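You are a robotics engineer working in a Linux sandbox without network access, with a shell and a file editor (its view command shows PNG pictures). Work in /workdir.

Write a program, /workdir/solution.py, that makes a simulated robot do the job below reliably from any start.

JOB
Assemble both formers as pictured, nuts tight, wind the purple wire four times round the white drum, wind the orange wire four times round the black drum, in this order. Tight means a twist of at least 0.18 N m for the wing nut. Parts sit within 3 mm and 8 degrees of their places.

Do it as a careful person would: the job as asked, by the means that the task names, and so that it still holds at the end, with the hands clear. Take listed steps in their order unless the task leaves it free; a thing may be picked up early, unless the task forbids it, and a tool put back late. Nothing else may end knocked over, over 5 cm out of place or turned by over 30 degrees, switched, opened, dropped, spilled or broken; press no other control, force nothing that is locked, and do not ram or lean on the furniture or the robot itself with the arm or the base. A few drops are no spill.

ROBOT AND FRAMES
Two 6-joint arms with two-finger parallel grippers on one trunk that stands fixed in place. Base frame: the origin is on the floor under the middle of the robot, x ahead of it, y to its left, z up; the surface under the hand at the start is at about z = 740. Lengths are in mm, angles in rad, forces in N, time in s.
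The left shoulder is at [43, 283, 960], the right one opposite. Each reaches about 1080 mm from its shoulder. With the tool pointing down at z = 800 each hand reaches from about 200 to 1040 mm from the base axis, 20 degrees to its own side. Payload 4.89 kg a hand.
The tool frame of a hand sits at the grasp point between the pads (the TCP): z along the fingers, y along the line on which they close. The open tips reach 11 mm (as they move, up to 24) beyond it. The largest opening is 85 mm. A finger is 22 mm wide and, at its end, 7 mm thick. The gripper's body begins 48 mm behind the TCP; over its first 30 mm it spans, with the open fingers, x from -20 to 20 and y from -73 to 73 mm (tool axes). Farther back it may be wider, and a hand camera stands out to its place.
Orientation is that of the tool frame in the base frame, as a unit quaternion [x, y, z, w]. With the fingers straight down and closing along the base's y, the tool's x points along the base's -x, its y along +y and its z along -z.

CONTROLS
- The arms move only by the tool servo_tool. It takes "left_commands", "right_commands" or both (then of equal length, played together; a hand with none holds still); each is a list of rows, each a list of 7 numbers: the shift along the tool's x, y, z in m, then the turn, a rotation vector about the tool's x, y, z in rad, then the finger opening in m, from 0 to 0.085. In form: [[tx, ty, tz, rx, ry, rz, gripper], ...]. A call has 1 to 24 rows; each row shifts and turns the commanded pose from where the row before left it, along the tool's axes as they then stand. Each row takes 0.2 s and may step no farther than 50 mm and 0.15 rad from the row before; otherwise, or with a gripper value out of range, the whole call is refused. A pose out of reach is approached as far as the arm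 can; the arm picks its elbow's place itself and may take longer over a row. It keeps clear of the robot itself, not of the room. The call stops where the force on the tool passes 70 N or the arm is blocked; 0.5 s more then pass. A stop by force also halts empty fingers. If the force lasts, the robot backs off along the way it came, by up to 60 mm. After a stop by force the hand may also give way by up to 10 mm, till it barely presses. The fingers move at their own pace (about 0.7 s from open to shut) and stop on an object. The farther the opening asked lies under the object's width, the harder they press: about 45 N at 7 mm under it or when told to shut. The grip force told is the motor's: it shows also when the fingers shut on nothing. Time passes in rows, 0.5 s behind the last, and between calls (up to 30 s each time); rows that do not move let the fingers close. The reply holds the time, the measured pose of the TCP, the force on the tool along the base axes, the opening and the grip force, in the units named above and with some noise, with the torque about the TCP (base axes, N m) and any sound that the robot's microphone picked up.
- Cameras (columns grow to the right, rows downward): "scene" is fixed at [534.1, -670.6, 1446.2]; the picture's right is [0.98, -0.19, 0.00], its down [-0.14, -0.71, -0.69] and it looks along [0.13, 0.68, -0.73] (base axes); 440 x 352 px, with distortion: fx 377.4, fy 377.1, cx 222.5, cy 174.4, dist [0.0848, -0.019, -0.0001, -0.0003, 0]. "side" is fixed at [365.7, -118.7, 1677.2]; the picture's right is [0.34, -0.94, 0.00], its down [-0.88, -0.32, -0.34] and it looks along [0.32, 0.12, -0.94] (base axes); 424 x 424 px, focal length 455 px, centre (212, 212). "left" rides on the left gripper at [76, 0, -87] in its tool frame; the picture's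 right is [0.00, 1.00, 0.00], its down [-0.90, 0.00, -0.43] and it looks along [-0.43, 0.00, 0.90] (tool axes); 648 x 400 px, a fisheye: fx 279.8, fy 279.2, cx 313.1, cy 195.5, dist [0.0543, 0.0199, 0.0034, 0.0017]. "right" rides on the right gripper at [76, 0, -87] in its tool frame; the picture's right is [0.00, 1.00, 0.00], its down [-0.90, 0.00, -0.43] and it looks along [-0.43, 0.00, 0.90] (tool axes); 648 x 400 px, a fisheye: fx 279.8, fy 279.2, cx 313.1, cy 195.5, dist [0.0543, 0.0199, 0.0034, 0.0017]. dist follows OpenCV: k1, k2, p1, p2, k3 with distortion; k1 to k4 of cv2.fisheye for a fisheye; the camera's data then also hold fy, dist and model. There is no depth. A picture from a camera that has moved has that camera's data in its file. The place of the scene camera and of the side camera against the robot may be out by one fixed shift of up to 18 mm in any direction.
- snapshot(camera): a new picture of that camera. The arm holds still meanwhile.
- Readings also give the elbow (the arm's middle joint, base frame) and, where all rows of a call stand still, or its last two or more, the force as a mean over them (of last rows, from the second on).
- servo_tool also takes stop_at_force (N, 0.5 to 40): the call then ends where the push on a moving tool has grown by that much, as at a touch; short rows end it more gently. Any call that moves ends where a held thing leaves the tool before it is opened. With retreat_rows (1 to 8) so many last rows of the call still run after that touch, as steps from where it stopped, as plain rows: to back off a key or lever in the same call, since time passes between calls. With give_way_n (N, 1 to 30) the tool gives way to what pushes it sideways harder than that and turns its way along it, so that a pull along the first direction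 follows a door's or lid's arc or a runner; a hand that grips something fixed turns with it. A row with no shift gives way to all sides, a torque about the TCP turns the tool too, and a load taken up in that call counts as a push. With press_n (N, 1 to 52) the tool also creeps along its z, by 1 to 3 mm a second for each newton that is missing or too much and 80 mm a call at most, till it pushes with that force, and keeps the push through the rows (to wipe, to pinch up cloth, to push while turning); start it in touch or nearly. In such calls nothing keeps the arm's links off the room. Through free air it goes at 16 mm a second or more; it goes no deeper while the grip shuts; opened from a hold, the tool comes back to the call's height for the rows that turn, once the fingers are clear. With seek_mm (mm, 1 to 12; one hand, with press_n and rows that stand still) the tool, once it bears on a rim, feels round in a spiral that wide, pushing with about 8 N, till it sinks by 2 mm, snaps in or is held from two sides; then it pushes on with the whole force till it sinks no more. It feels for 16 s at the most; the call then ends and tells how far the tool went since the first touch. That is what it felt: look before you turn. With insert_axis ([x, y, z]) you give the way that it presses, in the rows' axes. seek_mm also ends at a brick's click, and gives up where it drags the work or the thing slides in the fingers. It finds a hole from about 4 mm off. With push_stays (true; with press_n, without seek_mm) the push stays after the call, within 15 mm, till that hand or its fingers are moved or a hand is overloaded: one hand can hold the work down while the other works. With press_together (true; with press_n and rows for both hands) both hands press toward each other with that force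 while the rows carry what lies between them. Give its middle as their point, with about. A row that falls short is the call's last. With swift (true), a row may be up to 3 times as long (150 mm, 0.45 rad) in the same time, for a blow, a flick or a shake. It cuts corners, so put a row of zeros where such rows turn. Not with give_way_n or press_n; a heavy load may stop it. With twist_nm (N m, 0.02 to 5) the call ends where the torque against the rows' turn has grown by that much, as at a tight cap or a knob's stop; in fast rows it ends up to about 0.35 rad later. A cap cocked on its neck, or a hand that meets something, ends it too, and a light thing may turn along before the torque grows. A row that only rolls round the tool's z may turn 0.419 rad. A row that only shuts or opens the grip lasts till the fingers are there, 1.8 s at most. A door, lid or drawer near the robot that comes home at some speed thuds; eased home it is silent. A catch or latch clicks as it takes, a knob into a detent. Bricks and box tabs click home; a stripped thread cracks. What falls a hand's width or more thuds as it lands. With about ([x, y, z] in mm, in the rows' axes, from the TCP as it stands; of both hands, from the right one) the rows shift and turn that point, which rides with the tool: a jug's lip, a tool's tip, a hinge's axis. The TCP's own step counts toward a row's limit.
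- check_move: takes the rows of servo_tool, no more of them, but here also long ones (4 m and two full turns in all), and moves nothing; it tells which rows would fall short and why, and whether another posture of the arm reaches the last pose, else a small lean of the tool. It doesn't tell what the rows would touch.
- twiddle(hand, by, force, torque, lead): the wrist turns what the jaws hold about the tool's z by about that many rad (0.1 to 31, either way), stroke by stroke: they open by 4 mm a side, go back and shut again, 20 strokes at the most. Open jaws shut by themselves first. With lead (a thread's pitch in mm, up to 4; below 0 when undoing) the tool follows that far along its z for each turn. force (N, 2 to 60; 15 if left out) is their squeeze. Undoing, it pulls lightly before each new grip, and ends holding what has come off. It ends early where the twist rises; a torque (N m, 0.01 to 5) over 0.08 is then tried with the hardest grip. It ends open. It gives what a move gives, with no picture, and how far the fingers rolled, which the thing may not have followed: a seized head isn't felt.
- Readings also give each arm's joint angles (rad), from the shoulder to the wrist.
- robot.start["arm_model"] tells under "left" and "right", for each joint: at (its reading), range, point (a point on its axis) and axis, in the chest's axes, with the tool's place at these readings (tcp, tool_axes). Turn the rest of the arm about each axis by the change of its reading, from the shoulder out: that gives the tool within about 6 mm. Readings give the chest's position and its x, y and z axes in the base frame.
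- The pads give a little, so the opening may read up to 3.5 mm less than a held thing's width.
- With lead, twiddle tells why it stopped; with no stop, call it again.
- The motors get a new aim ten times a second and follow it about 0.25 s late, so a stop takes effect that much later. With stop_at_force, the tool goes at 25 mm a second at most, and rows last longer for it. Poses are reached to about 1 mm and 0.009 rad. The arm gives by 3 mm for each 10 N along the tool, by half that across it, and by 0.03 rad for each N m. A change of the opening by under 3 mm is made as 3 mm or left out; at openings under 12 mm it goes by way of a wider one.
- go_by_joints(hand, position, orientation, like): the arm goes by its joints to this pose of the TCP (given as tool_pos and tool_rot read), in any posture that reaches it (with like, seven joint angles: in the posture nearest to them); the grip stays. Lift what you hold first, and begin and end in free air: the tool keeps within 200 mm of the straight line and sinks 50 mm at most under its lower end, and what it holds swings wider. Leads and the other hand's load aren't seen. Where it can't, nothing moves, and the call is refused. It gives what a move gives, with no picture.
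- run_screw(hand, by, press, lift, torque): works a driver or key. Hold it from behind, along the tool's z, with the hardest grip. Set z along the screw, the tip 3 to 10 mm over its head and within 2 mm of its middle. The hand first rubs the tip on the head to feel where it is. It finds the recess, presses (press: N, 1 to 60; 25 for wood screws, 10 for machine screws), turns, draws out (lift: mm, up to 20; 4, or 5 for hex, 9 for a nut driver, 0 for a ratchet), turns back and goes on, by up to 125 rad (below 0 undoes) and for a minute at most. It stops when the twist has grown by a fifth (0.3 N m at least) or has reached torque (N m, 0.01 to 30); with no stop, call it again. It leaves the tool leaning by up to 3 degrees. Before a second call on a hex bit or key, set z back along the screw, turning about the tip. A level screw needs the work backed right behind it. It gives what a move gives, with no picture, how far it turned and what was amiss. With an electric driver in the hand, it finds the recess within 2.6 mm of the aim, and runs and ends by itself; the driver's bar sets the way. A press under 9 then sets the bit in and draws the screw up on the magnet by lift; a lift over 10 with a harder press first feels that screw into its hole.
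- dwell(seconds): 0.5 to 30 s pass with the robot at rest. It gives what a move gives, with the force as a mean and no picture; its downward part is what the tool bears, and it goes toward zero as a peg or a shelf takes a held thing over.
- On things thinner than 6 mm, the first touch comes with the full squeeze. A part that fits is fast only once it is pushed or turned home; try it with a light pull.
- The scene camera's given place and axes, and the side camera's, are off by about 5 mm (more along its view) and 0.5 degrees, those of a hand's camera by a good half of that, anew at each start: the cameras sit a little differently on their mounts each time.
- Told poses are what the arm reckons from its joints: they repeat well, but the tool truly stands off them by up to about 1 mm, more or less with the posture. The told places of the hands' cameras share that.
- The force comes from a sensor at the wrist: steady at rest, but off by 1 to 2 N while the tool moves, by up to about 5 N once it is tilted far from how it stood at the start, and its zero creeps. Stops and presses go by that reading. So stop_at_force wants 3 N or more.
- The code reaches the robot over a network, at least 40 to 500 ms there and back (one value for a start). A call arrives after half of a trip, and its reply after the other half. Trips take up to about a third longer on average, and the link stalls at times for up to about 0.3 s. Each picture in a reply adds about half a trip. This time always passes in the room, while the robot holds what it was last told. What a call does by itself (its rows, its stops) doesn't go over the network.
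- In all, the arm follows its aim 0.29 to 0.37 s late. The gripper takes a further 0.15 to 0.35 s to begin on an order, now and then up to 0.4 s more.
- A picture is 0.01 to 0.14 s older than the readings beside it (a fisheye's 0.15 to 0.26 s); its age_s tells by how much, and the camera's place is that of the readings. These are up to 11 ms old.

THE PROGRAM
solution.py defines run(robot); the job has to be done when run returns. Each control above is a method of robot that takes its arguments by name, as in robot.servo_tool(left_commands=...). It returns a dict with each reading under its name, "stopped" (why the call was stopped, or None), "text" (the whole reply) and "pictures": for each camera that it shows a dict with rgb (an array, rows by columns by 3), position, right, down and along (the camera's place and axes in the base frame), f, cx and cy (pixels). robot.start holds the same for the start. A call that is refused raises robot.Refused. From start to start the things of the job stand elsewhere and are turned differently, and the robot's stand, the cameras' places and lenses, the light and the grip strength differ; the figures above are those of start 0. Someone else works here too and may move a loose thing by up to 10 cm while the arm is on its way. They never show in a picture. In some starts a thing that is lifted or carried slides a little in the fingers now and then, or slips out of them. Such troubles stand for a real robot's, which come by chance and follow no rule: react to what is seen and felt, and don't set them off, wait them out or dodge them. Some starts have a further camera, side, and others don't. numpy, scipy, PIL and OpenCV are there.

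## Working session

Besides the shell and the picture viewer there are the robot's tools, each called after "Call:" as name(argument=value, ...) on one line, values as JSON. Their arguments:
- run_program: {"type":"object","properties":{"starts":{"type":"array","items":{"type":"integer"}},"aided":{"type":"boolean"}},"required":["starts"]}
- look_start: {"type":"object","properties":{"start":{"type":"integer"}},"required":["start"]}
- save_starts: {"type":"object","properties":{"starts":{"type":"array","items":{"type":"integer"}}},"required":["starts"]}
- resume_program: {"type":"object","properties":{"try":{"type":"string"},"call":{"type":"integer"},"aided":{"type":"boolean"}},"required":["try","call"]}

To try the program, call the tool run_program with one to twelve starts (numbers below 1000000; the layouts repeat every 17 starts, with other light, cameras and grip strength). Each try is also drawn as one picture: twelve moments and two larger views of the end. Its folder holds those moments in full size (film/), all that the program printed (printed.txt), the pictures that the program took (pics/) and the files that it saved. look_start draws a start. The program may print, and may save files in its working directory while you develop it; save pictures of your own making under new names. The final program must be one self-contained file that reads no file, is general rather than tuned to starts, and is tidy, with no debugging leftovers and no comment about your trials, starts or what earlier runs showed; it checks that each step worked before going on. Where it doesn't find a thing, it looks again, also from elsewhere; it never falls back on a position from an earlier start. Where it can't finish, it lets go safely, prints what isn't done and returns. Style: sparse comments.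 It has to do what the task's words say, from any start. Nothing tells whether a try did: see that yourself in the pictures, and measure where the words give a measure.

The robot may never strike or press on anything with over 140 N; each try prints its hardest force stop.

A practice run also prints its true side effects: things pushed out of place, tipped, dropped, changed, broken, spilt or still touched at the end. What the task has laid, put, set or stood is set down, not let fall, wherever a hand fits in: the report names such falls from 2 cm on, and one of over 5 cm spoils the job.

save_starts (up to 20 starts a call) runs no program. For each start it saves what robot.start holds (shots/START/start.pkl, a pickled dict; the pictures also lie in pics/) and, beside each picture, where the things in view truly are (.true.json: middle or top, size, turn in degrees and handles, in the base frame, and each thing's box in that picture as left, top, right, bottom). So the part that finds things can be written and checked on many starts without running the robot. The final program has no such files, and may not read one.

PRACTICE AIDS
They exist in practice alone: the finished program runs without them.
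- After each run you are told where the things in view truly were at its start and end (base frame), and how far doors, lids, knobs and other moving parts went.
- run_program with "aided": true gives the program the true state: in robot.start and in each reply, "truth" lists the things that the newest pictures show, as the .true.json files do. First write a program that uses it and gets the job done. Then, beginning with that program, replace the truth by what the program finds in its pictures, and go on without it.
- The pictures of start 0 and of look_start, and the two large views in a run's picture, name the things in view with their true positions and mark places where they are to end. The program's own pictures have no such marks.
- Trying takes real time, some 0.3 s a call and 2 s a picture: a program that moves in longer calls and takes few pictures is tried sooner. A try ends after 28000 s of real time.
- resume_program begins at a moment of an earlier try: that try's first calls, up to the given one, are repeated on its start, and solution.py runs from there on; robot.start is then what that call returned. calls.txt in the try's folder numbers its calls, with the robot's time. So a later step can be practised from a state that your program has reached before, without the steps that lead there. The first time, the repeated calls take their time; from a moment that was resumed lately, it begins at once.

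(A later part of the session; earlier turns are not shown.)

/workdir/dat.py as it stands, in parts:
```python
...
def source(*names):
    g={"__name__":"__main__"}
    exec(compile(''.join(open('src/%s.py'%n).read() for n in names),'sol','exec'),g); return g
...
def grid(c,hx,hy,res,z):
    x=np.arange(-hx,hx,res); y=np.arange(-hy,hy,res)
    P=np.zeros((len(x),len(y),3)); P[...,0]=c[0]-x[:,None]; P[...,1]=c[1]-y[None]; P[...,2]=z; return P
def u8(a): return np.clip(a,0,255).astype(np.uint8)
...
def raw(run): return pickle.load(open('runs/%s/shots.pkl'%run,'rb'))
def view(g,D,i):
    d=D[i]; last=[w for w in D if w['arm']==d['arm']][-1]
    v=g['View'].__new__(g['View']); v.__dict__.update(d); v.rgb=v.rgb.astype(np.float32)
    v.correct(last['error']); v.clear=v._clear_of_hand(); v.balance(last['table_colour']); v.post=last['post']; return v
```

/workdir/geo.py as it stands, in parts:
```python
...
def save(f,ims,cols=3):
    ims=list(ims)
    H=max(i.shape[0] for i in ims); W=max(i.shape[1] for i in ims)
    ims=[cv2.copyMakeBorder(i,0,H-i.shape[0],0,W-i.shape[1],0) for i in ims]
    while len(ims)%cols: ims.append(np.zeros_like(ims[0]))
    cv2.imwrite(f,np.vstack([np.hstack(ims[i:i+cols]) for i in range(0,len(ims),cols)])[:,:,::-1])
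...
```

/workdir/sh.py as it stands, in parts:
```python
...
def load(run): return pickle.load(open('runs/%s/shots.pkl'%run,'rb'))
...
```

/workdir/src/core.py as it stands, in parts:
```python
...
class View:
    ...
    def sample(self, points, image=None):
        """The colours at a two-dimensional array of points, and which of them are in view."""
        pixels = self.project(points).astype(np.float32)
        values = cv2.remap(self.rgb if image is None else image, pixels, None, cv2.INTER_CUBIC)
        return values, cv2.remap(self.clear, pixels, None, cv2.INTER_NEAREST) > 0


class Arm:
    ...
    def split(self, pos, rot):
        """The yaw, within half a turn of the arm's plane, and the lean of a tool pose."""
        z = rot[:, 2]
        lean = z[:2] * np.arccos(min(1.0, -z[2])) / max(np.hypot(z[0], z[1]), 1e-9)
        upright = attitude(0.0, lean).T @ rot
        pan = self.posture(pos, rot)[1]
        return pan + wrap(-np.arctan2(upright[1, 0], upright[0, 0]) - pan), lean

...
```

```bash
cd /workdir && grep -n "carry_round" runs/046_start114/log.txt; awk '/> carry_round/{c++} c==2' runs/046_start114/log.txt | cut -c1-150 | head -120
```

```text
689: 768.8   > carry_round()
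810: 969.4   > carry_round()
905:1178.7   ! carry_round: Trouble('the orange wire does not slide round the drum')
 969.4   > carry_round()
 974.8          #437 r servo22  -> [ 707.  -150.3  796.9] gap 0.0 F [ 0.7 -0.2  0.2] tz 0.00  
 976.0          #438 r servo1  -> [ 708.5 -148.9  796.8] gap 0.0 F [ 0.7  0.2 -0.5] tz 0.00  
 976.0     > wind_to(1.08)
 980.3          #439 r servo16  -> [ 888.  -219.3  797.7] gap 0.0 F [ 0.7  0.4 -0.1] tz 0.01  
 984.5          #440 r servo16  -> [ 717.1 -152.   798. ] gap 0.0 F [ 0.9  0.1 -0.1] tz 0.02  
 988.7          #441 r servo16  -> [ 722.1 -142.1  797.9] gap 0.0 F [ 1.  -0.4  0.1] tz 0.02  
 988.7     > check_lead()
 990.1          #442 r dwell  -> [ 722.1 -142.2  798. ] gap 0.0 F [ 1.4 -0.2 -0.1] tz 0.02  
 990.1        picture 48
 990.1     > wind_to(2.08)
 994.9          #444 r servo16  -> [ 883.  -230.4  798.4] gap 0.0 F [ 0.9  0.3 -0.3] tz 0.01  
 996.8          #445 r servo4  -> [ 860.3 -257.9  800.9] gap 0.0 F [ 0.9  0.9 -0.3] tz 0.01  
 998.6          #446 r servo4  -> [ 828.6 -274.2  800. ] gap 0.0 F [1.  1.6 0.3] tz 0.00  
1000.4          #447 r servo4  -> [ 792.3 -278.2  801.4] gap 0.0 F [ 0.8  0.3 -0.4] tz 0.01  
1002.2          #448 r servo4  -> [ 757.5 -267.3  800.7] gap 0.0 F [ 1.  -0.2 -0.3] tz 0.01  
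1004.0          #449 r servo4  -> [ 730.8 -243.7  801.3] gap 0.0 F [ 1.5  0.1 -0.1] tz 0.01  
1006.0          #450 r servo4  -> [ 714.3 -212.3  801.1] gap 0.0 F [ 1.8 -0.2 -0.1] tz 0.00  
1007.8          #451 r servo4  -> [ 711.3 -176.2  802.2] gap 0.0 F [ 2.8 -0.7 -0.6] tz -0.02  
1009.6          #452 r servo4  -> [ 721.9 -142.9  801.6] gap 0.0 F [ 2.7 -1.5 -0.1] tz 0.00  
1009.6     > check_lead()
1011.0          #453 r dwell  -> [ 721.5 -142.   801.8] gap 0.0 F [ 1.3 -0.4  0.3] tz 0.00  
1011.0        picture 49
1011.0     > wind_to(3.08)
1013.5          #455 r servo4  -> [ 745.  -114.9  801.7] gap 0.0 F [ 1.9 -1.6 -0.2] tz -0.01  
1015.3          #456 r servo4  -> [777.1 -99.3 802.3] gap 0.0 F [ 1.2 -5.2 -1. ] tz 0.03  
1017.1          #457 r servo4  -> [811.2 -97.5 802.3] gap 0.0 F [-1.6 -7.  -1.1] tz 0.05  
1018.9          #458 r servo4  -> [ 844.5 -107.3  802.1] gap 0.0 F [-4.5 -5.8 -1. ] tz 0.01  
1020.7          #459 r servo4  -> [ 868.8 -130.6  802.1] gap 0.0 F [-14.4  -7.1  -1.8] tz 0.03  
1022.6          #460 r servo4  -> [ 884.1 -158.8  803.4] gap 0.0 F [-18.8  -0.7  -2.5] tz 0.01  
1024.8          #461 r servo6  -> [ 846.9 -105.3  805.6] gap 0.0 F [ 0.7  0.1 -0.2] tz -0.01  
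1027.4          #462 r servo8  -> [ 874.2 -128.7  802.6] gap 0.0 F [-0.7 -0.4 -0.8] tz -0.01  
1030.0          #463 r servo8  -> [ 890.3 -160.4  803.7] gap 0.0 F [-1.7  0.7 -0.4] tz 0.02  
1032.6          #464 r servo8  -> [ 893.1 -195.4  802.5] gap 0.0 F [-2.1  2.  -0.2] tz 0.01  
1035.3          #465 r servo8  -> [ 881.5 -228.6  804.1] gap 0.0 F [-3.4  4.7 -0.5] tz 0.00  
1037.9          #466 r servo8  -> [ 858.6 -253.   803.9] gap 0.0 F [-3.3 11.8 -1.2] tz -0.05  
1040.5          #467 r servo8  -> [ 827.5 -264.8  804.1] gap 0.0 F [ 1.9 25.4 -2.3] tz -0.13  
1042.8          #468 r servo6  -> [ 893.9 -196.   803.4] gap 0.0 F [ 0.7  0.1 -0.7] tz 0.01  
1045.4          #469 r servo8  -> [ 882.5 -230.5  804.2] gap 0.0 F [ 0.6  1.  -0.5] tz 0.01  
1048.0          #470 r servo8  -> [ 858.7 -254.7  803.3] gap 0.0 F [-2.2  7.4 -1.1] tz -0.01  
1050.6          #471 r servo8  -> [ 828.  -269.6  803.5] gap 0.0 F [ 1.5 13.1 -1.2] tz -0.07  
1053.2          #472 r servo8  -> [ 795.1 -267.5  805.7] gap 0.0 F [13.5 26.4 -4. ] tz -0.14  
1055.5          #473 r servo6  -> [ 828.2 -272.   804.1] gap 0.0 F [ 0.7  7.  -0.6] tz -0.03  
1058.1          #474 r servo8  -> [ 794.8 -271.   805.1] gap 0.0 F [ 8.6 18.  -2.5] tz -0.11  
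1060.3          #475 r servo6  -> [ 860.2 -257.2  803.1] gap 0.0 F [ 1.   0.3 -0.5] tz 0.00  
1063.0          #476 r servo8  -> [ 828.6 -273.4  804.4] gap 0.0 F [ 0.9  1.7 -0.9] tz 0.01  
1065.6          #477 r servo8  -> [ 793.7 -273.9  804.4] gap 0.0 F [ 4.9  8.5 -1.5] tz -0.02  
1068.2          #478 r servo8  -> [ 762.8 -261.1  805.6] gap 0.0 F [16.7 15.  -3.2] tz -0.11  
1070.4          #479 r servo6  -> [ 860.  -256.6  804.1] gap 0.0 F [ 0.7  0.3 -0.2] tz 0.00  
1073.0          #480 r servo8  -> [ 828.6 -273.6  803.4] gap 0.0 F [ 1.1  0.8 -0.2] tz 0.00  
1075.7          #481 r servo8  -> [ 793.3 -276.2  804.8] gap 0.0 F [ 1.9  2.2 -0.6] tz -0.01  
1078.3          #482 r servo8  -> [ 760.2 -263.8  805. ] gap 0.0 F [ 7.4  6.8 -1.3] tz -0.03  
1081.0          #483 r servo8  -> [ 735.4 -241.1  805.4] gap 0.0 F [14.9  5.8 -1.8] tz -0.04  
1083.6          #484 r servo8  -> [ 720.7 -211.1  805. ] gap 0.0 F [19.5  1.4 -2.4] tz 0.01  
1085.8          #485 r servo6  -> [ 731.  -242.6  804.6] gap 0.0 F [ 2.1  1.4 -0.4] tz 0.03  
1088.4          #486 r servo8  -> [ 715.1 -210.7  805.2] gap 0.0 F [ 3.7  0.4 -0.9] tz 0.01  
1091.0          #487 r servo8  -> [ 712.1 -175.3  804.7] gap 0.0 F [ 4.1 -1.  -0.7] tz 0.01  
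1093.6          #488 r servo8  -> [ 723.9 -142.4  805.9] gap 0.0 F [ 5.3 -3.4 -0.7] tz -0.01  
1093.6     > check_lead()
1095.0          #489 r dwell  -> [ 723.9 -142.4  805.9] gap 0.0 F [ 5.1 -3.3 -1.1] tz -0.01  
1095.0        picture 50
1095.0     > wind_to(4.48)
1098.3          #491 r servo8  -> [ 748.1 -118.7  805.2] gap 0.0 F [  6.3 -12.4  -1.4] tz 0.00  
1101.0          #492 r servo8  -> [ 777.4 -102.3  805.5] gap 0.0 F [  0.8 -15.8  -1.3] tz -0.05  
1103.6          #493 r servo8  -> [ 810.6 -102.3  804.9] gap 0.0 F [ -8.  -20.2  -1.9] tz -0.08  
1105.8          #494 r servo6  -> [ 745.6 -113.8  808.8] gap 0.0 F [ 1.5  1.  -0.6] tz 0.01  
1108.4          #495 r servo8  -> [777.4 -97.4 806.1] gap 0.0 F [ 0.7 -2.7 -0.3] tz 0.01  
1111.0          #496 r servo8  -> [812.7 -96.4 805.7] gap 0.0 F [-2.2 -5.9 -0.2] tz -0.03  
1113.7          #497 r servo8  -> [ 843.8 -109.   805.1] gap 0.0 F [-11.  -10.4  -0.9] tz -0.04  
1116.3          #498 r servo8  -> [ 869.4 -129.9  805.8] gap 0.0 F [-15.5  -6.3  -0.9] tz -0.04  
1119.0          #499 r servo8  -> [ 887.2 -159.1  808.8] gap 0.0 F [-12.9   0.5  -1.2] tz 0.00  
1121.6          #500 r servo8  -> [ 887.9 -191.6  806.7] gap 0.0 F [-17.3   7.6  -2. ] tz 0.02  
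1123.8          #501 r servo6  -> [ 846.7 -105.1  809. ] gap 0.0 F [ 0.9  0.1 -1.1] tz 0.01  
1126.4          #502 r servo8  -> [ 874.3 -127.5  807.3] gap 0.0 F [ 0.8  0.8 -0.5] tz 0.04  
1129.0          #503 r servo8  -> [ 891.  -159.7  806.8] gap 0.0 F [-2.   0.7 -0.3] tz 0.01  
1131.7          #504 r servo8  -> [ 890.9 -193.4  807.2] gap 0.0 F [-9.   4.5 -1. ] tz 0.00  
1134.3          #505 r servo8  -> [ 879.2 -223.6  807. ] gap 0.0 F [-10.7  11.8  -0.5] tz -0.02  
1136.9          #506 r servo8  -> [ 857.2 -249.2  808.4] gap 0.0 F [-5.8 16.9 -0.6] tz -0.05  
1139.5          #507 r servo8  -> [ 827.5 -264.2  809.1] gap 0.0 F [ 1.1 22.  -1.3] tz -0.07  
1141.8          #508 r servo6  -> [ 859.2 -254.7  808.4] gap 0.0 F [-0.4  3.2 -1. ] tz 0.02  
1144.4          #509 r servo8  -> [ 827.6 -268.8  808.3] gap 0.0 F [ 1.1 13.1 -0.6] tz -0.04  
1147.1          #510 r servo8  -> [ 794.4 -268.1  809. ] gap 0.0 F [10.8 21.9 -1.4] tz -0.09  
1149.3          #511 r servo6  -> [ 859.2 -255.4  807.2] gap 0.0 F [ 0.1  0.5 -0.7] tz 0.00  
1152.0          #512 r servo8  -> [ 827.4 -271.4  808.5] gap 0.0 F [ 1.1  2.  -0.7] tz -0.01  
1154.6          #513 r servo8  -> [ 792.4 -271.2  807.8] gap 0.0 F [ 5.3 10.3 -1. ] tz -0.02  
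1157.2          #514 r servo8  -> [ 762.6 -257.5  810.3] gap 0.0 F [17.1 15.6 -2.3] tz -0.08  
1160.6          #515 r servo12  -> [ 859.3 -254.5  806.1] gap 0.0 F [ 0.5  0.6 -0.3] tz -0.01  
1163.3          #516 r servo8  -> [ 827.8 -270.1  808.5] gap 0.0 F [ 1.1  0.5 -0.7] tz 0.00  
1165.9          #517 r servo8  -> [ 791.8 -272.7  807.7] gap 0.0 F [ 2.   2.7 -0.7] tz 0.01  
1168.5          #518 r servo8  -> [ 760.  -259.6  809.7] gap 0.0 F [10.5  9.2 -2.6] tz -0.04  
1171.2          #519 r servo8  -> [ 737.8 -236.   809.7] gap 0.0 F [24.8  9.2 -3.6] tz -0.06  
1173.5          #520 r servo6  -> [ 757.4 -261.7  807.9] gap 0.0 F [ 2.1  2.2 -1.1] tz 0.00  
1176.0          #521 r servo8  -> [ 734.7 -237.7  809.7] gap 0.0 F [14.1  5.1 -2.3] tz -0.05  
1178.7          #522 r servo8  -> [ 723.2 -208.3  810.2] gap 0.0 F [30.1 -0.4 -4.6] tz -0.10  
1178.7     ! wind_to: Trouble('the orange wire does not slide round the drum')
1178.7   ! carry_round: Trouble('the orange wire does not slide round the drum')
1178.7   > let_go()
1180.1          #523 r servo1  -> [ 716.6 -207.5  791.8] gap 0.0 F [8.5 0.3 0.2] tz 0.00  
1181.3          #524 r servo1  -> [ 719.6 -207.4  790. ] gap 0.0 F [ 0.8  0.  -0.6] tz 0.01  
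1182.5          #525 r servo1  -> [ 723.5 -207.9  792. ] gap 0.0 F [ 0.6  0.3 -0.6] tz 0.00  
1184.1          #526 r servo1  -> [ 723.6 -207.9  792. ] gap 14.0 F [ 0.5  0.1 -0.8] tz 0.00  
1185.4          #527 r servo1  -> [ 723.6 -207.9  792. ] gap 14.0 F [ 0.5 -0.1 -0.5] tz 0.00  
1191.2          #528 r servo24 {'stop_at_force': 4} -> [ 723.3 -208.3  909.6] gap 14.0 F [ 0.8  0.1 -1. ] tz 0.00  
1192.6          #529 r servo2 {'stop_at_force': 4} -> [ 723.1 -208.2  918.8] gap 14.0 F [ 0.9  0.3 -1.1] tz -0.03  
1192.6 ! run: Trouble('the orange wire does not slide round the drum')
1195.7          #530 r servo10  -> [ 430.4 -430.2 1020.3] gap 14.0 F [ 0.9  0.8 -0.4] tz 0.00  
```

```bash
cd /workdir && cat sh.py; python sh.py 046_start114 2 1.2 48 49 50 45; ls runs/046_start114 runs/046_start114/film
```

```text
import sys,pickle,numpy as np,cv2
from PIL import Image
def load(run): return pickle.load(open('runs/%s/shots.pkl'%run,'rb'))
if __name__=='__main__':
    run,cols,scale=sys.argv[1],int(sys.argv[2]),float(sys.argv[3]); S=load(run); ims=[]
    for i in map(int,sys.argv[4:]):
        im=cv2.resize(S[i]['rgb'],None,fx=scale,fy=scale,interpolation=cv2.INTER_CUBIC)
        cv2.putText(im,'%d %s %s'%(i,S[i]['arm'][0],S[i]['tag'].split('/')[-1]),(4,18),0,0.6,(255,255,0),1); ims.append(im)
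    while len(ims)%cols: ims.append(0*ims[0])
    Image.fromarray(np.vstack([np.hstack(ims[i:i+cols]) for i in range(0,len(ims),cols)])).save('v/a.png')
runs/046_start114:
calls.txt
film
film.png
log.txt
pics
printed.txt
shots.pkl
solution.py

runs/046_start114/film:
00_0s.png
01_33s.png
02_68s.png
03_135s.png
04_197s.png
05_280s.png
06_391s.png
07_549s.png
08_719s.png
09_885s.png
10_1038s.png
11_1196s.png
```

View /workdir/v/a.png

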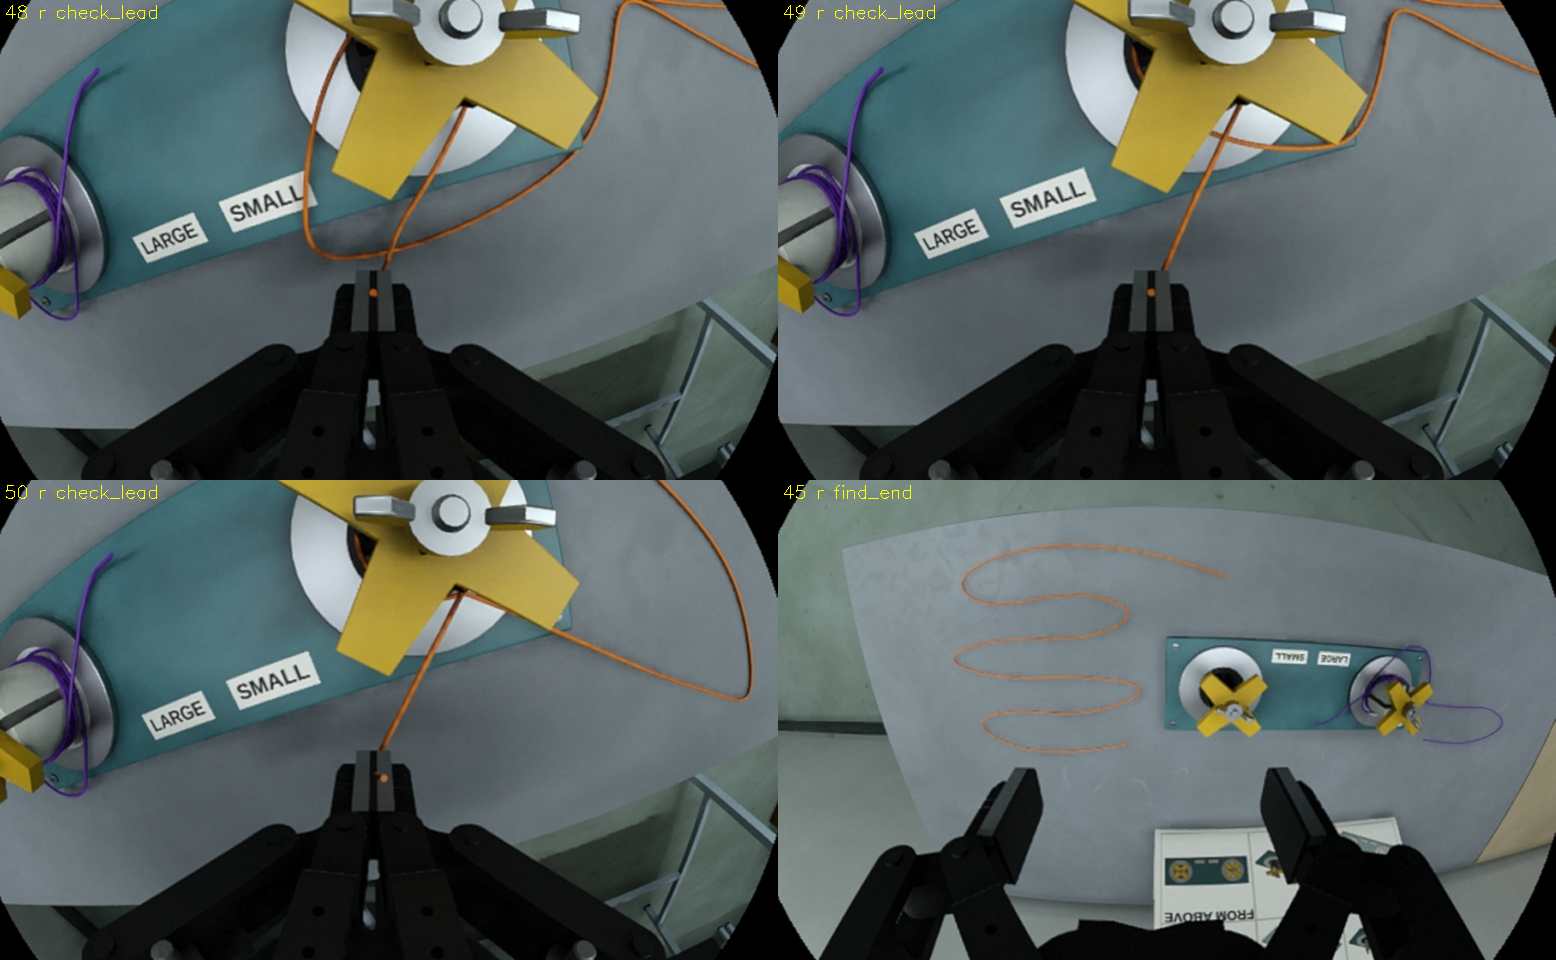

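```bash
cd /workdir && cat t40.py; cat dat.py; ls shots | head -40 | tr '\n' ' '; python - <<'E'
import json,glob
f=sorted(glob.glob('shots/2/pics/*scene*.true.json'))[0]
d=json.load(open(f))
for t in (d if isinstance(d,list) else d.get('things',d)):
    print(t)
E
```

```text
from dat import *
import pickle,glob
g=source('core','vision','job'); globals().update({k:v for k,v in (g.items() if isinstance(g,dict) else vars(g).items()) if not k.startswith('__')})
class R: start=pickle.load(open(sorted(glob.glob('shots/*/start.pkl'))[0],'rb'))
for x,y in ((703,-75),(803,25),(703,-25),(803,-75),(803,-25),(753,-125),(703,75),(803,-125),(753,25)):
    b=Bench(R); b.plates={a:np.array([x,y,740,0,0,0.]) for a in b.arms}; b.leaflet=x+225
    for f in b.formers: f.mounted+= [f.drum,STAR,NUT]
    out=[]
    for f in b.formers:
        w=Winding(b,f); arm=w.winder; outward=arm.outward(w.post)
        leans=[t*outward for t in np.arange(0,0.4,0.04)]; far=w.post+at(96*outward,72)
        w.lean=next((l for l in leans if arm.reaches(far,arm.pan(far),l)),leans[-1])
        p,yaw,lean=w.orbit(f.turns); low=at(p,792)
        P=[w.orbit(t) for t in np.arange(0.06,f.turns,0.02)]
        out.append('lean %.2f room %s orbit room %.1f reach low %s %.0f top %s all %s'%(np.linalg.norm(lean),[round(b.room(low,yaw,lean,o)) for o in (0,14,40,60,80)],min(b.room(*q,0) for q in P),arm.reaches(low,yaw,lean),np.hypot(*arm.posture(low,attitude(yaw,lean))[0]),np.hypot(*arm.posture(at(p,920),attitude(yaw,lean))[0]).round(),all(arm.reaches(*q) for q in P)))
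    print(x,y,' | '.join(out))
import pickle, glob, types, numpy as np, cv2
from geo import save
def source(*names):
    g={"__name__":"__main__"}
    exec(compile(''.join(open('src/%s.py'%n).read() for n in names),'sol','exec'),g); return g
def views(g,f):
    out=[]
    for d in pickle.load(open(f,'rb')):
        arm=types.SimpleNamespace(pos=d['pos'],rot=d['rot'],gap=d['gap'],camera_error=np.zeros(6),table_colour=np.full(3,125.))
        v=g['View'](d['pic'],arm); v.tag=d['tag']; v.arm=d['arm']; v.truth=d.get('truth'); out.append(v)
    return out
def show(v,mask=True):
    im=v.rgb.astype(np.uint8).copy()
    if mask: cv2.drawContours(im,cv2.findContours(v.clear,cv2.RETR_LIST,cv2.CHAIN_APPROX_SIMPLE)[0],-1,(255,0,0),1)
    cv2.putText(im,v.arm[0]+' '+v.tag,(4,16),0,0.6,(255,255,0),1); return im
FS=sorted(glob.glob('runs/02[23]_start*/data.pkl'),key=lambda f:int(f.split('start')[1].split('/')[0]))
def num(f): return int(f.split('start')[1].split('/')[0])
def grid(c,hx,hy,res,z):
    x=np.arange(-hx,hx,res); y=np.arange(-hy,hy,res)
    P=np.zeros((len(x),len(y),3)); P[...,0]=c[0]-x[:,None]; P[...,1]=c[1]-y[None]; P[...,2]=z; return P
def u8(a): return np.clip(a,0,255).astype(np.uint8)
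def target(v):
    name=v.tag[6:]; d=np.array([0,np.sin(0.0),0])
    c=[t for t in v.truth if t['name']==name]
    want=v.centre+[0,-70]
    return min(c,key=lambda t:np.linalg.norm(v.project(np.array(t['centre'],float))-want)) if c else None

def ready(g,f):
    cal=pickle.load(open('cal.pkl','rb')); V=views(g,f)
    for arm in ('left','right'):
        W=[v for v in V if v.arm==arm]; pose,err=cal[num(f),arm]
        c,ok=W[0].sample(g['plan'](pose,(150,330),5,740)); col=np.median(c[ok],0)
        for v in W: v.correct(err); v.balance(col); v.plate=pose
    return V

def shots(g,run):
    out=[]
    for d in pickle.load(open('runs/%s/shots.pkl'%run,'rb')):
        v=g['View'].__new__(g['View']); v.__dict__.update(d); v.rgb=v.rgb.astype(np.float32)
        v.clear=v._clear_of_hand(); v.balance(d['table_colour']); out.append(v)
    for v in out:
        last=[w for w in out if w.arm==v.arm][-1]
        v.correct(last.error); v.balance(last.table_colour); v.post=last.post
    return out

def raw(run): return pickle.load(open('runs/%s/shots.pkl'%run,'rb'))
def view(g,D,i):
    d=D[i]; last=[w for w in D if w['arm']==d['arm']][-1]
    v=g['View'].__new__(g['View']); v.__dict__.update(d); v.rgb=v.rgb.astype(np.float32)
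    v.correct(last['error']); v.clear=v._clear_of_hand(); v.balance(last['table_colour']); v.post=last['post']; return v
0 1 10 11 12 13 14 15 16 2 3 4 5 6 7 8 9 {'name': 'white drum', 'centre': [690.0, 75.0, 762.0], 'size': [54.0, 54.0, 45.0], 'yaw': 57.0, 'tilt': 0, 'foot_top_z': [740.0, 785.0], 'box': [181, 194, 203, 220]}
{'name': 'keeper star', 'centre': [903.0, 125.0, 744.0], 'size': [69.0, 69.0, 9.0], 'yaw': 157.0, 'tilt': 0, 'foot_top_z': [740.0, 749.0], 'box': [242, 170, 268, 187]}
{'name': 'black drum', 'centre': [952.0, 337.0, 762.0], 'size': [42.0, 42.0, 45.0], 'yaw': 32.0, 'tilt': 0, 'foot_top_z': [740.0, 785.0], 'box': [231, 124, 244, 142]}
{'name': 'keeper star', 'centre': [959.0, -231.0, 744.0], 'size': [69.0, 69.0, 9.0], 'yaw': 80.0, 'tilt': 0, 'foot_top_z': [740.0, 749.0], 'box': [333, 248, 372, 279]}
{'name': 'wing nut', 'centre': [722.0, -61.0, 750.0], 'size': [40.0, 18.0, 20.0], 'yaw': 60.0, 'tilt': 0, 'foot_top_z': [740.0, 760.0], 'box': [222, 234, 230, 249]}
{'name': 'wing nut', 'centre': [651.0, -62.0, 750.0], 'size': [40.0, 18.0, 20.0], 'yaw': 25.0, 'tilt': 0, 'foot_top_z': [740.0, 760.0], 'box': [192, 245, 205, 259]}
{'name': 'purple wire', 'centre': [759.0, 335.0, 741.0], 'corners': [[883.0, 255.0, 741.0], [870.0, 440.0, 741.0], [666.0, 446.0, 741.0], [673.0, 135.0, 741.0]], 'top_z': 741.0, 'box': [153, 129, 230, 201]}
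{'name': 'orange wire', 'centre': [762.0, -283.0, 741.0], 'corners': [[884.0, -196.0, 741.0], [677.0, -85.0, 741.0], [664.0, -379.0, 741.0], [861.0, -394.0, 741.0]], 'top_z': 741.0, 'box': [212, 259, 370, 355]}
```

```bash
cd /workdir && python - <<'E'
import json,glob,numpy as np
PL={0:(703,-75),1:(703,-75),5:(703,-75),10:(703,-75),2:(803,25),8:(803,25),3:(703,-25),11:(703,-25),4:(803,-75),9:(803,-75),12:(803,-75),6:(803,-25),7:(753,-125),13:(703,75),14:(803,-125),15:(753,-75),16:(753,25)}
for s in range(17):
    T={}
    for f in glob.glob('shots/%d/pics/*.true.json'%s):
        d=json.load(open(f))
        for t in (d if isinstance(d,list) else d.get('things',d)):
            if 'wire' not in t['name']: T[(t['name'],*t['centre'][:2])]=1
    print(s,PL[s],' '.join('%s(%d,%d)'%(k[0].split()[0][:2]+k[0].split()[-1][0],k[1],k[2]) for k in sorted(T)))
E
grep -n "Trouble\|not where" runs/046_start110/log.txt | head -8 | cut -c1-170; cat runs/046_start110/printed.txt | head -20
```

```text
0 (703, -75) bld(856,19) kes(838,-199) kes(843,103) whd(861,-91) win(558,-55) win(629,-172)
1 (703, -75) bld(621,-19) kes(803,98) kes(860,-348) whd(789,-123) win(584,-129) win(779,10)
2 (803, 25) bld(952,337) kes(903,125) kes(959,-231) whd(690,75) win(651,-62) win(722,-61)
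3 (703, -25) bld(871,81) kes(832,-202) kes(844,180) whd(857,-82) win(594,-23) win(791,-53)
4 (803, -75) bld(904,-6) kes(932,-249) kes(932,183) whd(891,-148) win(665,-51) win(727,31)
5 (703, -75) bld(619,-215) kes(840,165) kes(860,-281) whd(801,-135) win(611,-112) win(789,1)
6 (803, -25) bld(884,44) kes(924,-126) kes(952,141) whd(960,-16) win(705,-127) win(731,-7)
7 (753, -125) bld(839,-133) kes(870,-6) kes(891,-335) whd(920,-221) win(644,-153) win(677,-211)
8 (803, 25) bld(721,-74) kes(949,233) kes(988,-225) whd(905,112) win(676,36) win(951,-55)
9 (803, -75) bld(970,-35) kes(913,-218) kes(918,92) whd(716,-177) win(642,-124) win(693,-35)
10 (703, -75) bld(911,176) kes(805,-235) kes(832,-122) whd(877,-371) win(566,-31) win(619,-51)
11 (703, -25) bld(798,-153) kes(810,131) kes(859,-289) whd(823,23) win(616,-23) win(624,-111)
12 (803, -75) bld(883,75) kes(928,-227) kes(937,215) whd(943,-32) win(684,-100) win(700,-11)
13 (703, 75) bld(817,144) kes(821,-90) kes(844,283) whd(834,26) win(587,12) win(625,173)
14 (803, -125) bld(917,39) kes(946,128) kes(948,-317) whd(889,-174) win(681,-112) win(700,-182)
15 (753, -75) bld(892,17) kes(892,162) kes(901,-254) whd(932,-151) win(629,-132) win(825,-122)
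16 (753, 25) bld(893,83) kes(914,232) kes(915,-168) whd(854,6) win(601,19) win(637,75)
135: 138.1       ! carry: Trouble('what the right hand held slipped out')
136: 138.1     ! over_post: Trouble('what the right hand held slipped out')
137: 138.1   ! put_on: Trouble('what the right hand held slipped out')
297: 279.1     ! take: Trouble('the star was not gripped well')
298: 279.1   ! fetch: Trouble('the star was not gripped well')
317: 290.1       ! best_grasp: Trouble('no hand can take the star')
318: 290.1     ! take: Trouble('no hand can take the star')
319: 290.1   ! fetch: Trouble('no hand can take the star')
Trying again: what the right hand held slipped out
Trying again: the star was not gripped well
Trying again: no hand can take the star
Trying again: no star was found
Trying again: no star was found
Trying again: no star was found
Trying again: no star was found
Trying again: no star was found
Trying again: no star was found
Trying again: no star was found
Trying again: no star was found
Trying again: no star was found
Trying again: no star was found
Trying again: no star was found
Trying again: no star was found
Stopped: the star could not be put on the small former
Not done: the star of the small former; the nut of the large former; the nut of the small former; winding the purple wire; winding the orange wire
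ended at 885 s
```

View /workdir/runs/046_start110/film/11_1196s.png

```text
The path /workdir/runs/046_start110/film/11_1196s.png does not exist. Please provide a valid path.
```

```bash
cd /workdir && ls runs/046_start110/film; sed -n 255,300p runs/046_start110/log.txt | cut -c1-200
```

```text
00_0s.png
01_26s.png
02_68s.png
03_100s.png
04_144s.png
05_196s.png
06_278s.png
07_347s.png
08_499s.png
09_617s.png
10_811s.png
11_885s.png
 250.9          #139 l dwell  -> [802.8 133.1 851.8] gap 48.5 F [-0.1 -0.1  0. ] tz 0.00  
 250.9        picture 34
              fit star from [802.86 133.69 829.25   1.57   0.    -0.  ] by [-0.77 -0.5   0.    0.    0.    0.  ] share 0.87
              fit star from [802.86 133.69 829.25   1.57   0.    -0.  ] by [-1.9  -0.5   1.4   0.    0.01  0.  ] share 0.92
              fit star from [802.86 133.69 824.25   1.57   0.    -0.  ] by [-1.85 -0.5   6.35  0.    0.01  0.  ] share 0.92
 250.9       < look_in_hand = view
 252.1          #141 l servo1  -> [802.8 134.9 852.6] gap 48.5 F [ 0.  -0.9 -0.1] tz 0.02  
 252.1     < over_post = [802.08 134.39 739.57]
 252.1     > slide_on([802.08 134.39 798.57])
 254.8          #142 l servo9 {'stop_at_force': 5.0} -> [803.1 135.  820.9] gap 48.5 F [-0.2 -0.5  1.2] tz 0.00 stopped in row 9 (left hand): the force on the tool changed by as much 
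 254.8     < slide_on = True
 254.8     > let_go(68)
 256.2          #143 l servo1  -> [803.1 135.  820.9] gap 68.8 F [-0.3 -0.5  0.6] tz 0.01  
 257.5          #144 l servo3  -> [802.4 135.1 889.7] gap 68.8 F [-0.1 -0.4 -0.6] tz -0.01  
 257.5   > on_post(left, star, large)
 259.1          #145 l servo1  -> [802.2 134.1 889.7] gap 85.1 F [-0.3 -0.3 -0.6] tz 0.00  
 260.1          #146 l dwell  -> [802.3 134.2 889.7] gap 85.1 F [-0.2 -0.2 -0.7] tz 0.00  
 260.1        picture 35
              fit star from [802.13 134.29 798.57   0.     0.     0.  ] by [-0.58  0.51  0.01  0.    0.    0.  ] share 0.84
              fit star from [802.13 134.29 807.57   0.     0.     0.  ] by [-0.71  0.55 -8.72  0.01  0.01 -0.  ] share 0.84
 260.1   < on_post = [801.54 134.8  798.58   0.     0.     0.  ]
 260.1 > mount(star, small)
 260.1   > fetch(star, small)
 260.1     > choose(star, small)
 260.1     < choose = star[ 986.98 -225.76  739.45    0.33]
 260.1     > take(star[ 986.98 -225.76  739.45    0.33], small)
 260.1       > best_grasp(star[ 986.98 -225.76  739.45    0.33], small, [left, right])
 260.1       < best_grasp = G(right [ 983.72 -226.88  762.94] yaw 0.33 lean [0.16 0.05] open 68 direct False)
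 263.6          #148 l servo12  -> [ 430.6  431.1 1018.1] gap 85.1 F [-0.1 -1.  -0.2] tz 0.00  
 267.3          #149 r servo15  -> [ 973.1 -229.5  887. ] gap 85.1 F [-0.3 -0.5  0.5] tz 0.04  
 267.3       > look_closely(right, star[ 986.98 -225.76  739.45    0.33])
 268.3          #150 r dwell  -> [ 973.4 -229.9  887.3] gap 85.1 F [-0.4  0.   0.3] tz 0.02  
 268.3        picture 36
 268.3         > scan([view], [ 986.98 -225.76  739.45    0.33    0.      0.  ], [135, 135], 0.62)
 268.3         < scan = [star[ 986.52 -226.04  739.45    0.33]]
 268.3       < look_closely = True
 268.3       > best_grasp(star[ 986.52 -226.04  739.45    0.33], small, [right])
 268.3       < best_grasp = G(right [ 983.26 -227.16  762.94] yaw 0.33 lean [0.16 0.05] open 68 direct False)
 270.4          #152 r servo1  -> [ 973.7 -228.8  890.1] gap 68.5 F [-0.4 -0.1  0. ] tz 0.02  
 276.3          #153 r servo23 {'stop_at_force': 5} -> [ 983.7 -227.2  761.9] gap 68.5 F [-0.3  0.   0.9] tz 0.03  
 277.8          #154 r servo1  -> [ 983.7 -227.3  763.3] gap 42.5 F [-1.1 -0.3  3.4] tz 0.01  
 279.1          #155 r servo1  -> [ 983.7 -227.3  762.3] gap 68.5 F [-0.6 -0.3  0.7] tz 0.02  
 279.1     ! take: Trouble('the star was not gripped well')
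 279.1   ! fetch: Trouble('the star was not gripped well')
 279.1   > recover(small)
 280.2          #156 r dwell  -> [ 983.7 -227.3  762.3] gap 68.5 F [-0.6 -0.3  0.6] tz 0.02  
```

View /workdir/runs/046_start110/film.png

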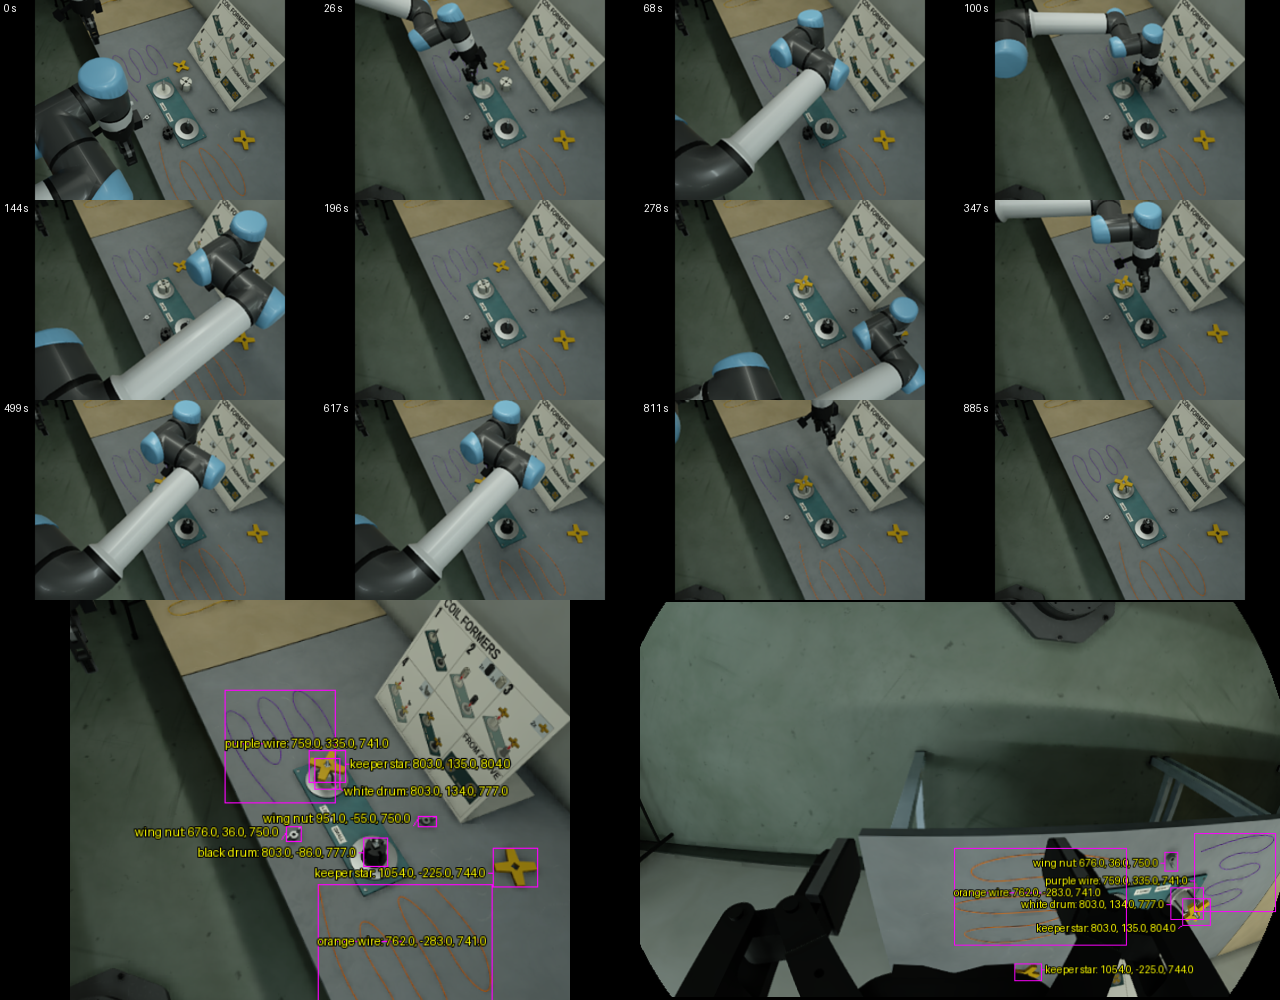

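```bash
cd /workdir && cat > t42.py <<'E'
from dat import *
import sys
g=source('core','vision','job')
ims=[]
for run in sys.argv[1:]:
    D=raw(run); V=[view(g,D,i) for i in range(len(D)) if 'survey' in D[i]['tag']]
    post=D[-1]['post']; c=np.mean(post,0)
    P=grid(c[:2]+[150,0],330,620,2.0,740)
    acc=np.zeros(P.shape); w=np.zeros(P.shape[:2])+1e-6
    for v in V:
        val,ok=v.sample(P); way=v.place-P; t=ok*(300*way[...,2]/(way**2).sum(2))**4
        acc+=t[...,None]*val; w+=t
    im=u8(acc/w[...,None]).copy()
    for dy in (-165,165): cv2.line(im,(int((620+dy)/2),0),(int((620+dy)/2),130),(255,0,0),1)
    r=int((330+150-225)/2); cv2.line(im,(0,r),(620,r),(255,0,0),1)
    cv2.putText(im,run[4:]+' %d %d'%tuple(c[:2]),(4,16),0,0.5,(255,255,0),1); ims.append(im)
from PIL import Image
Image.fromarray(np.vstack([np.hstack(ims[i:i+2]) for i in range(0,len(ims),2)])).save('v/a.png')
E
python t42.py 046_start110 046_start111 046_start113 046_start114 046_start117 046_start118
```

```text
(no output)
```

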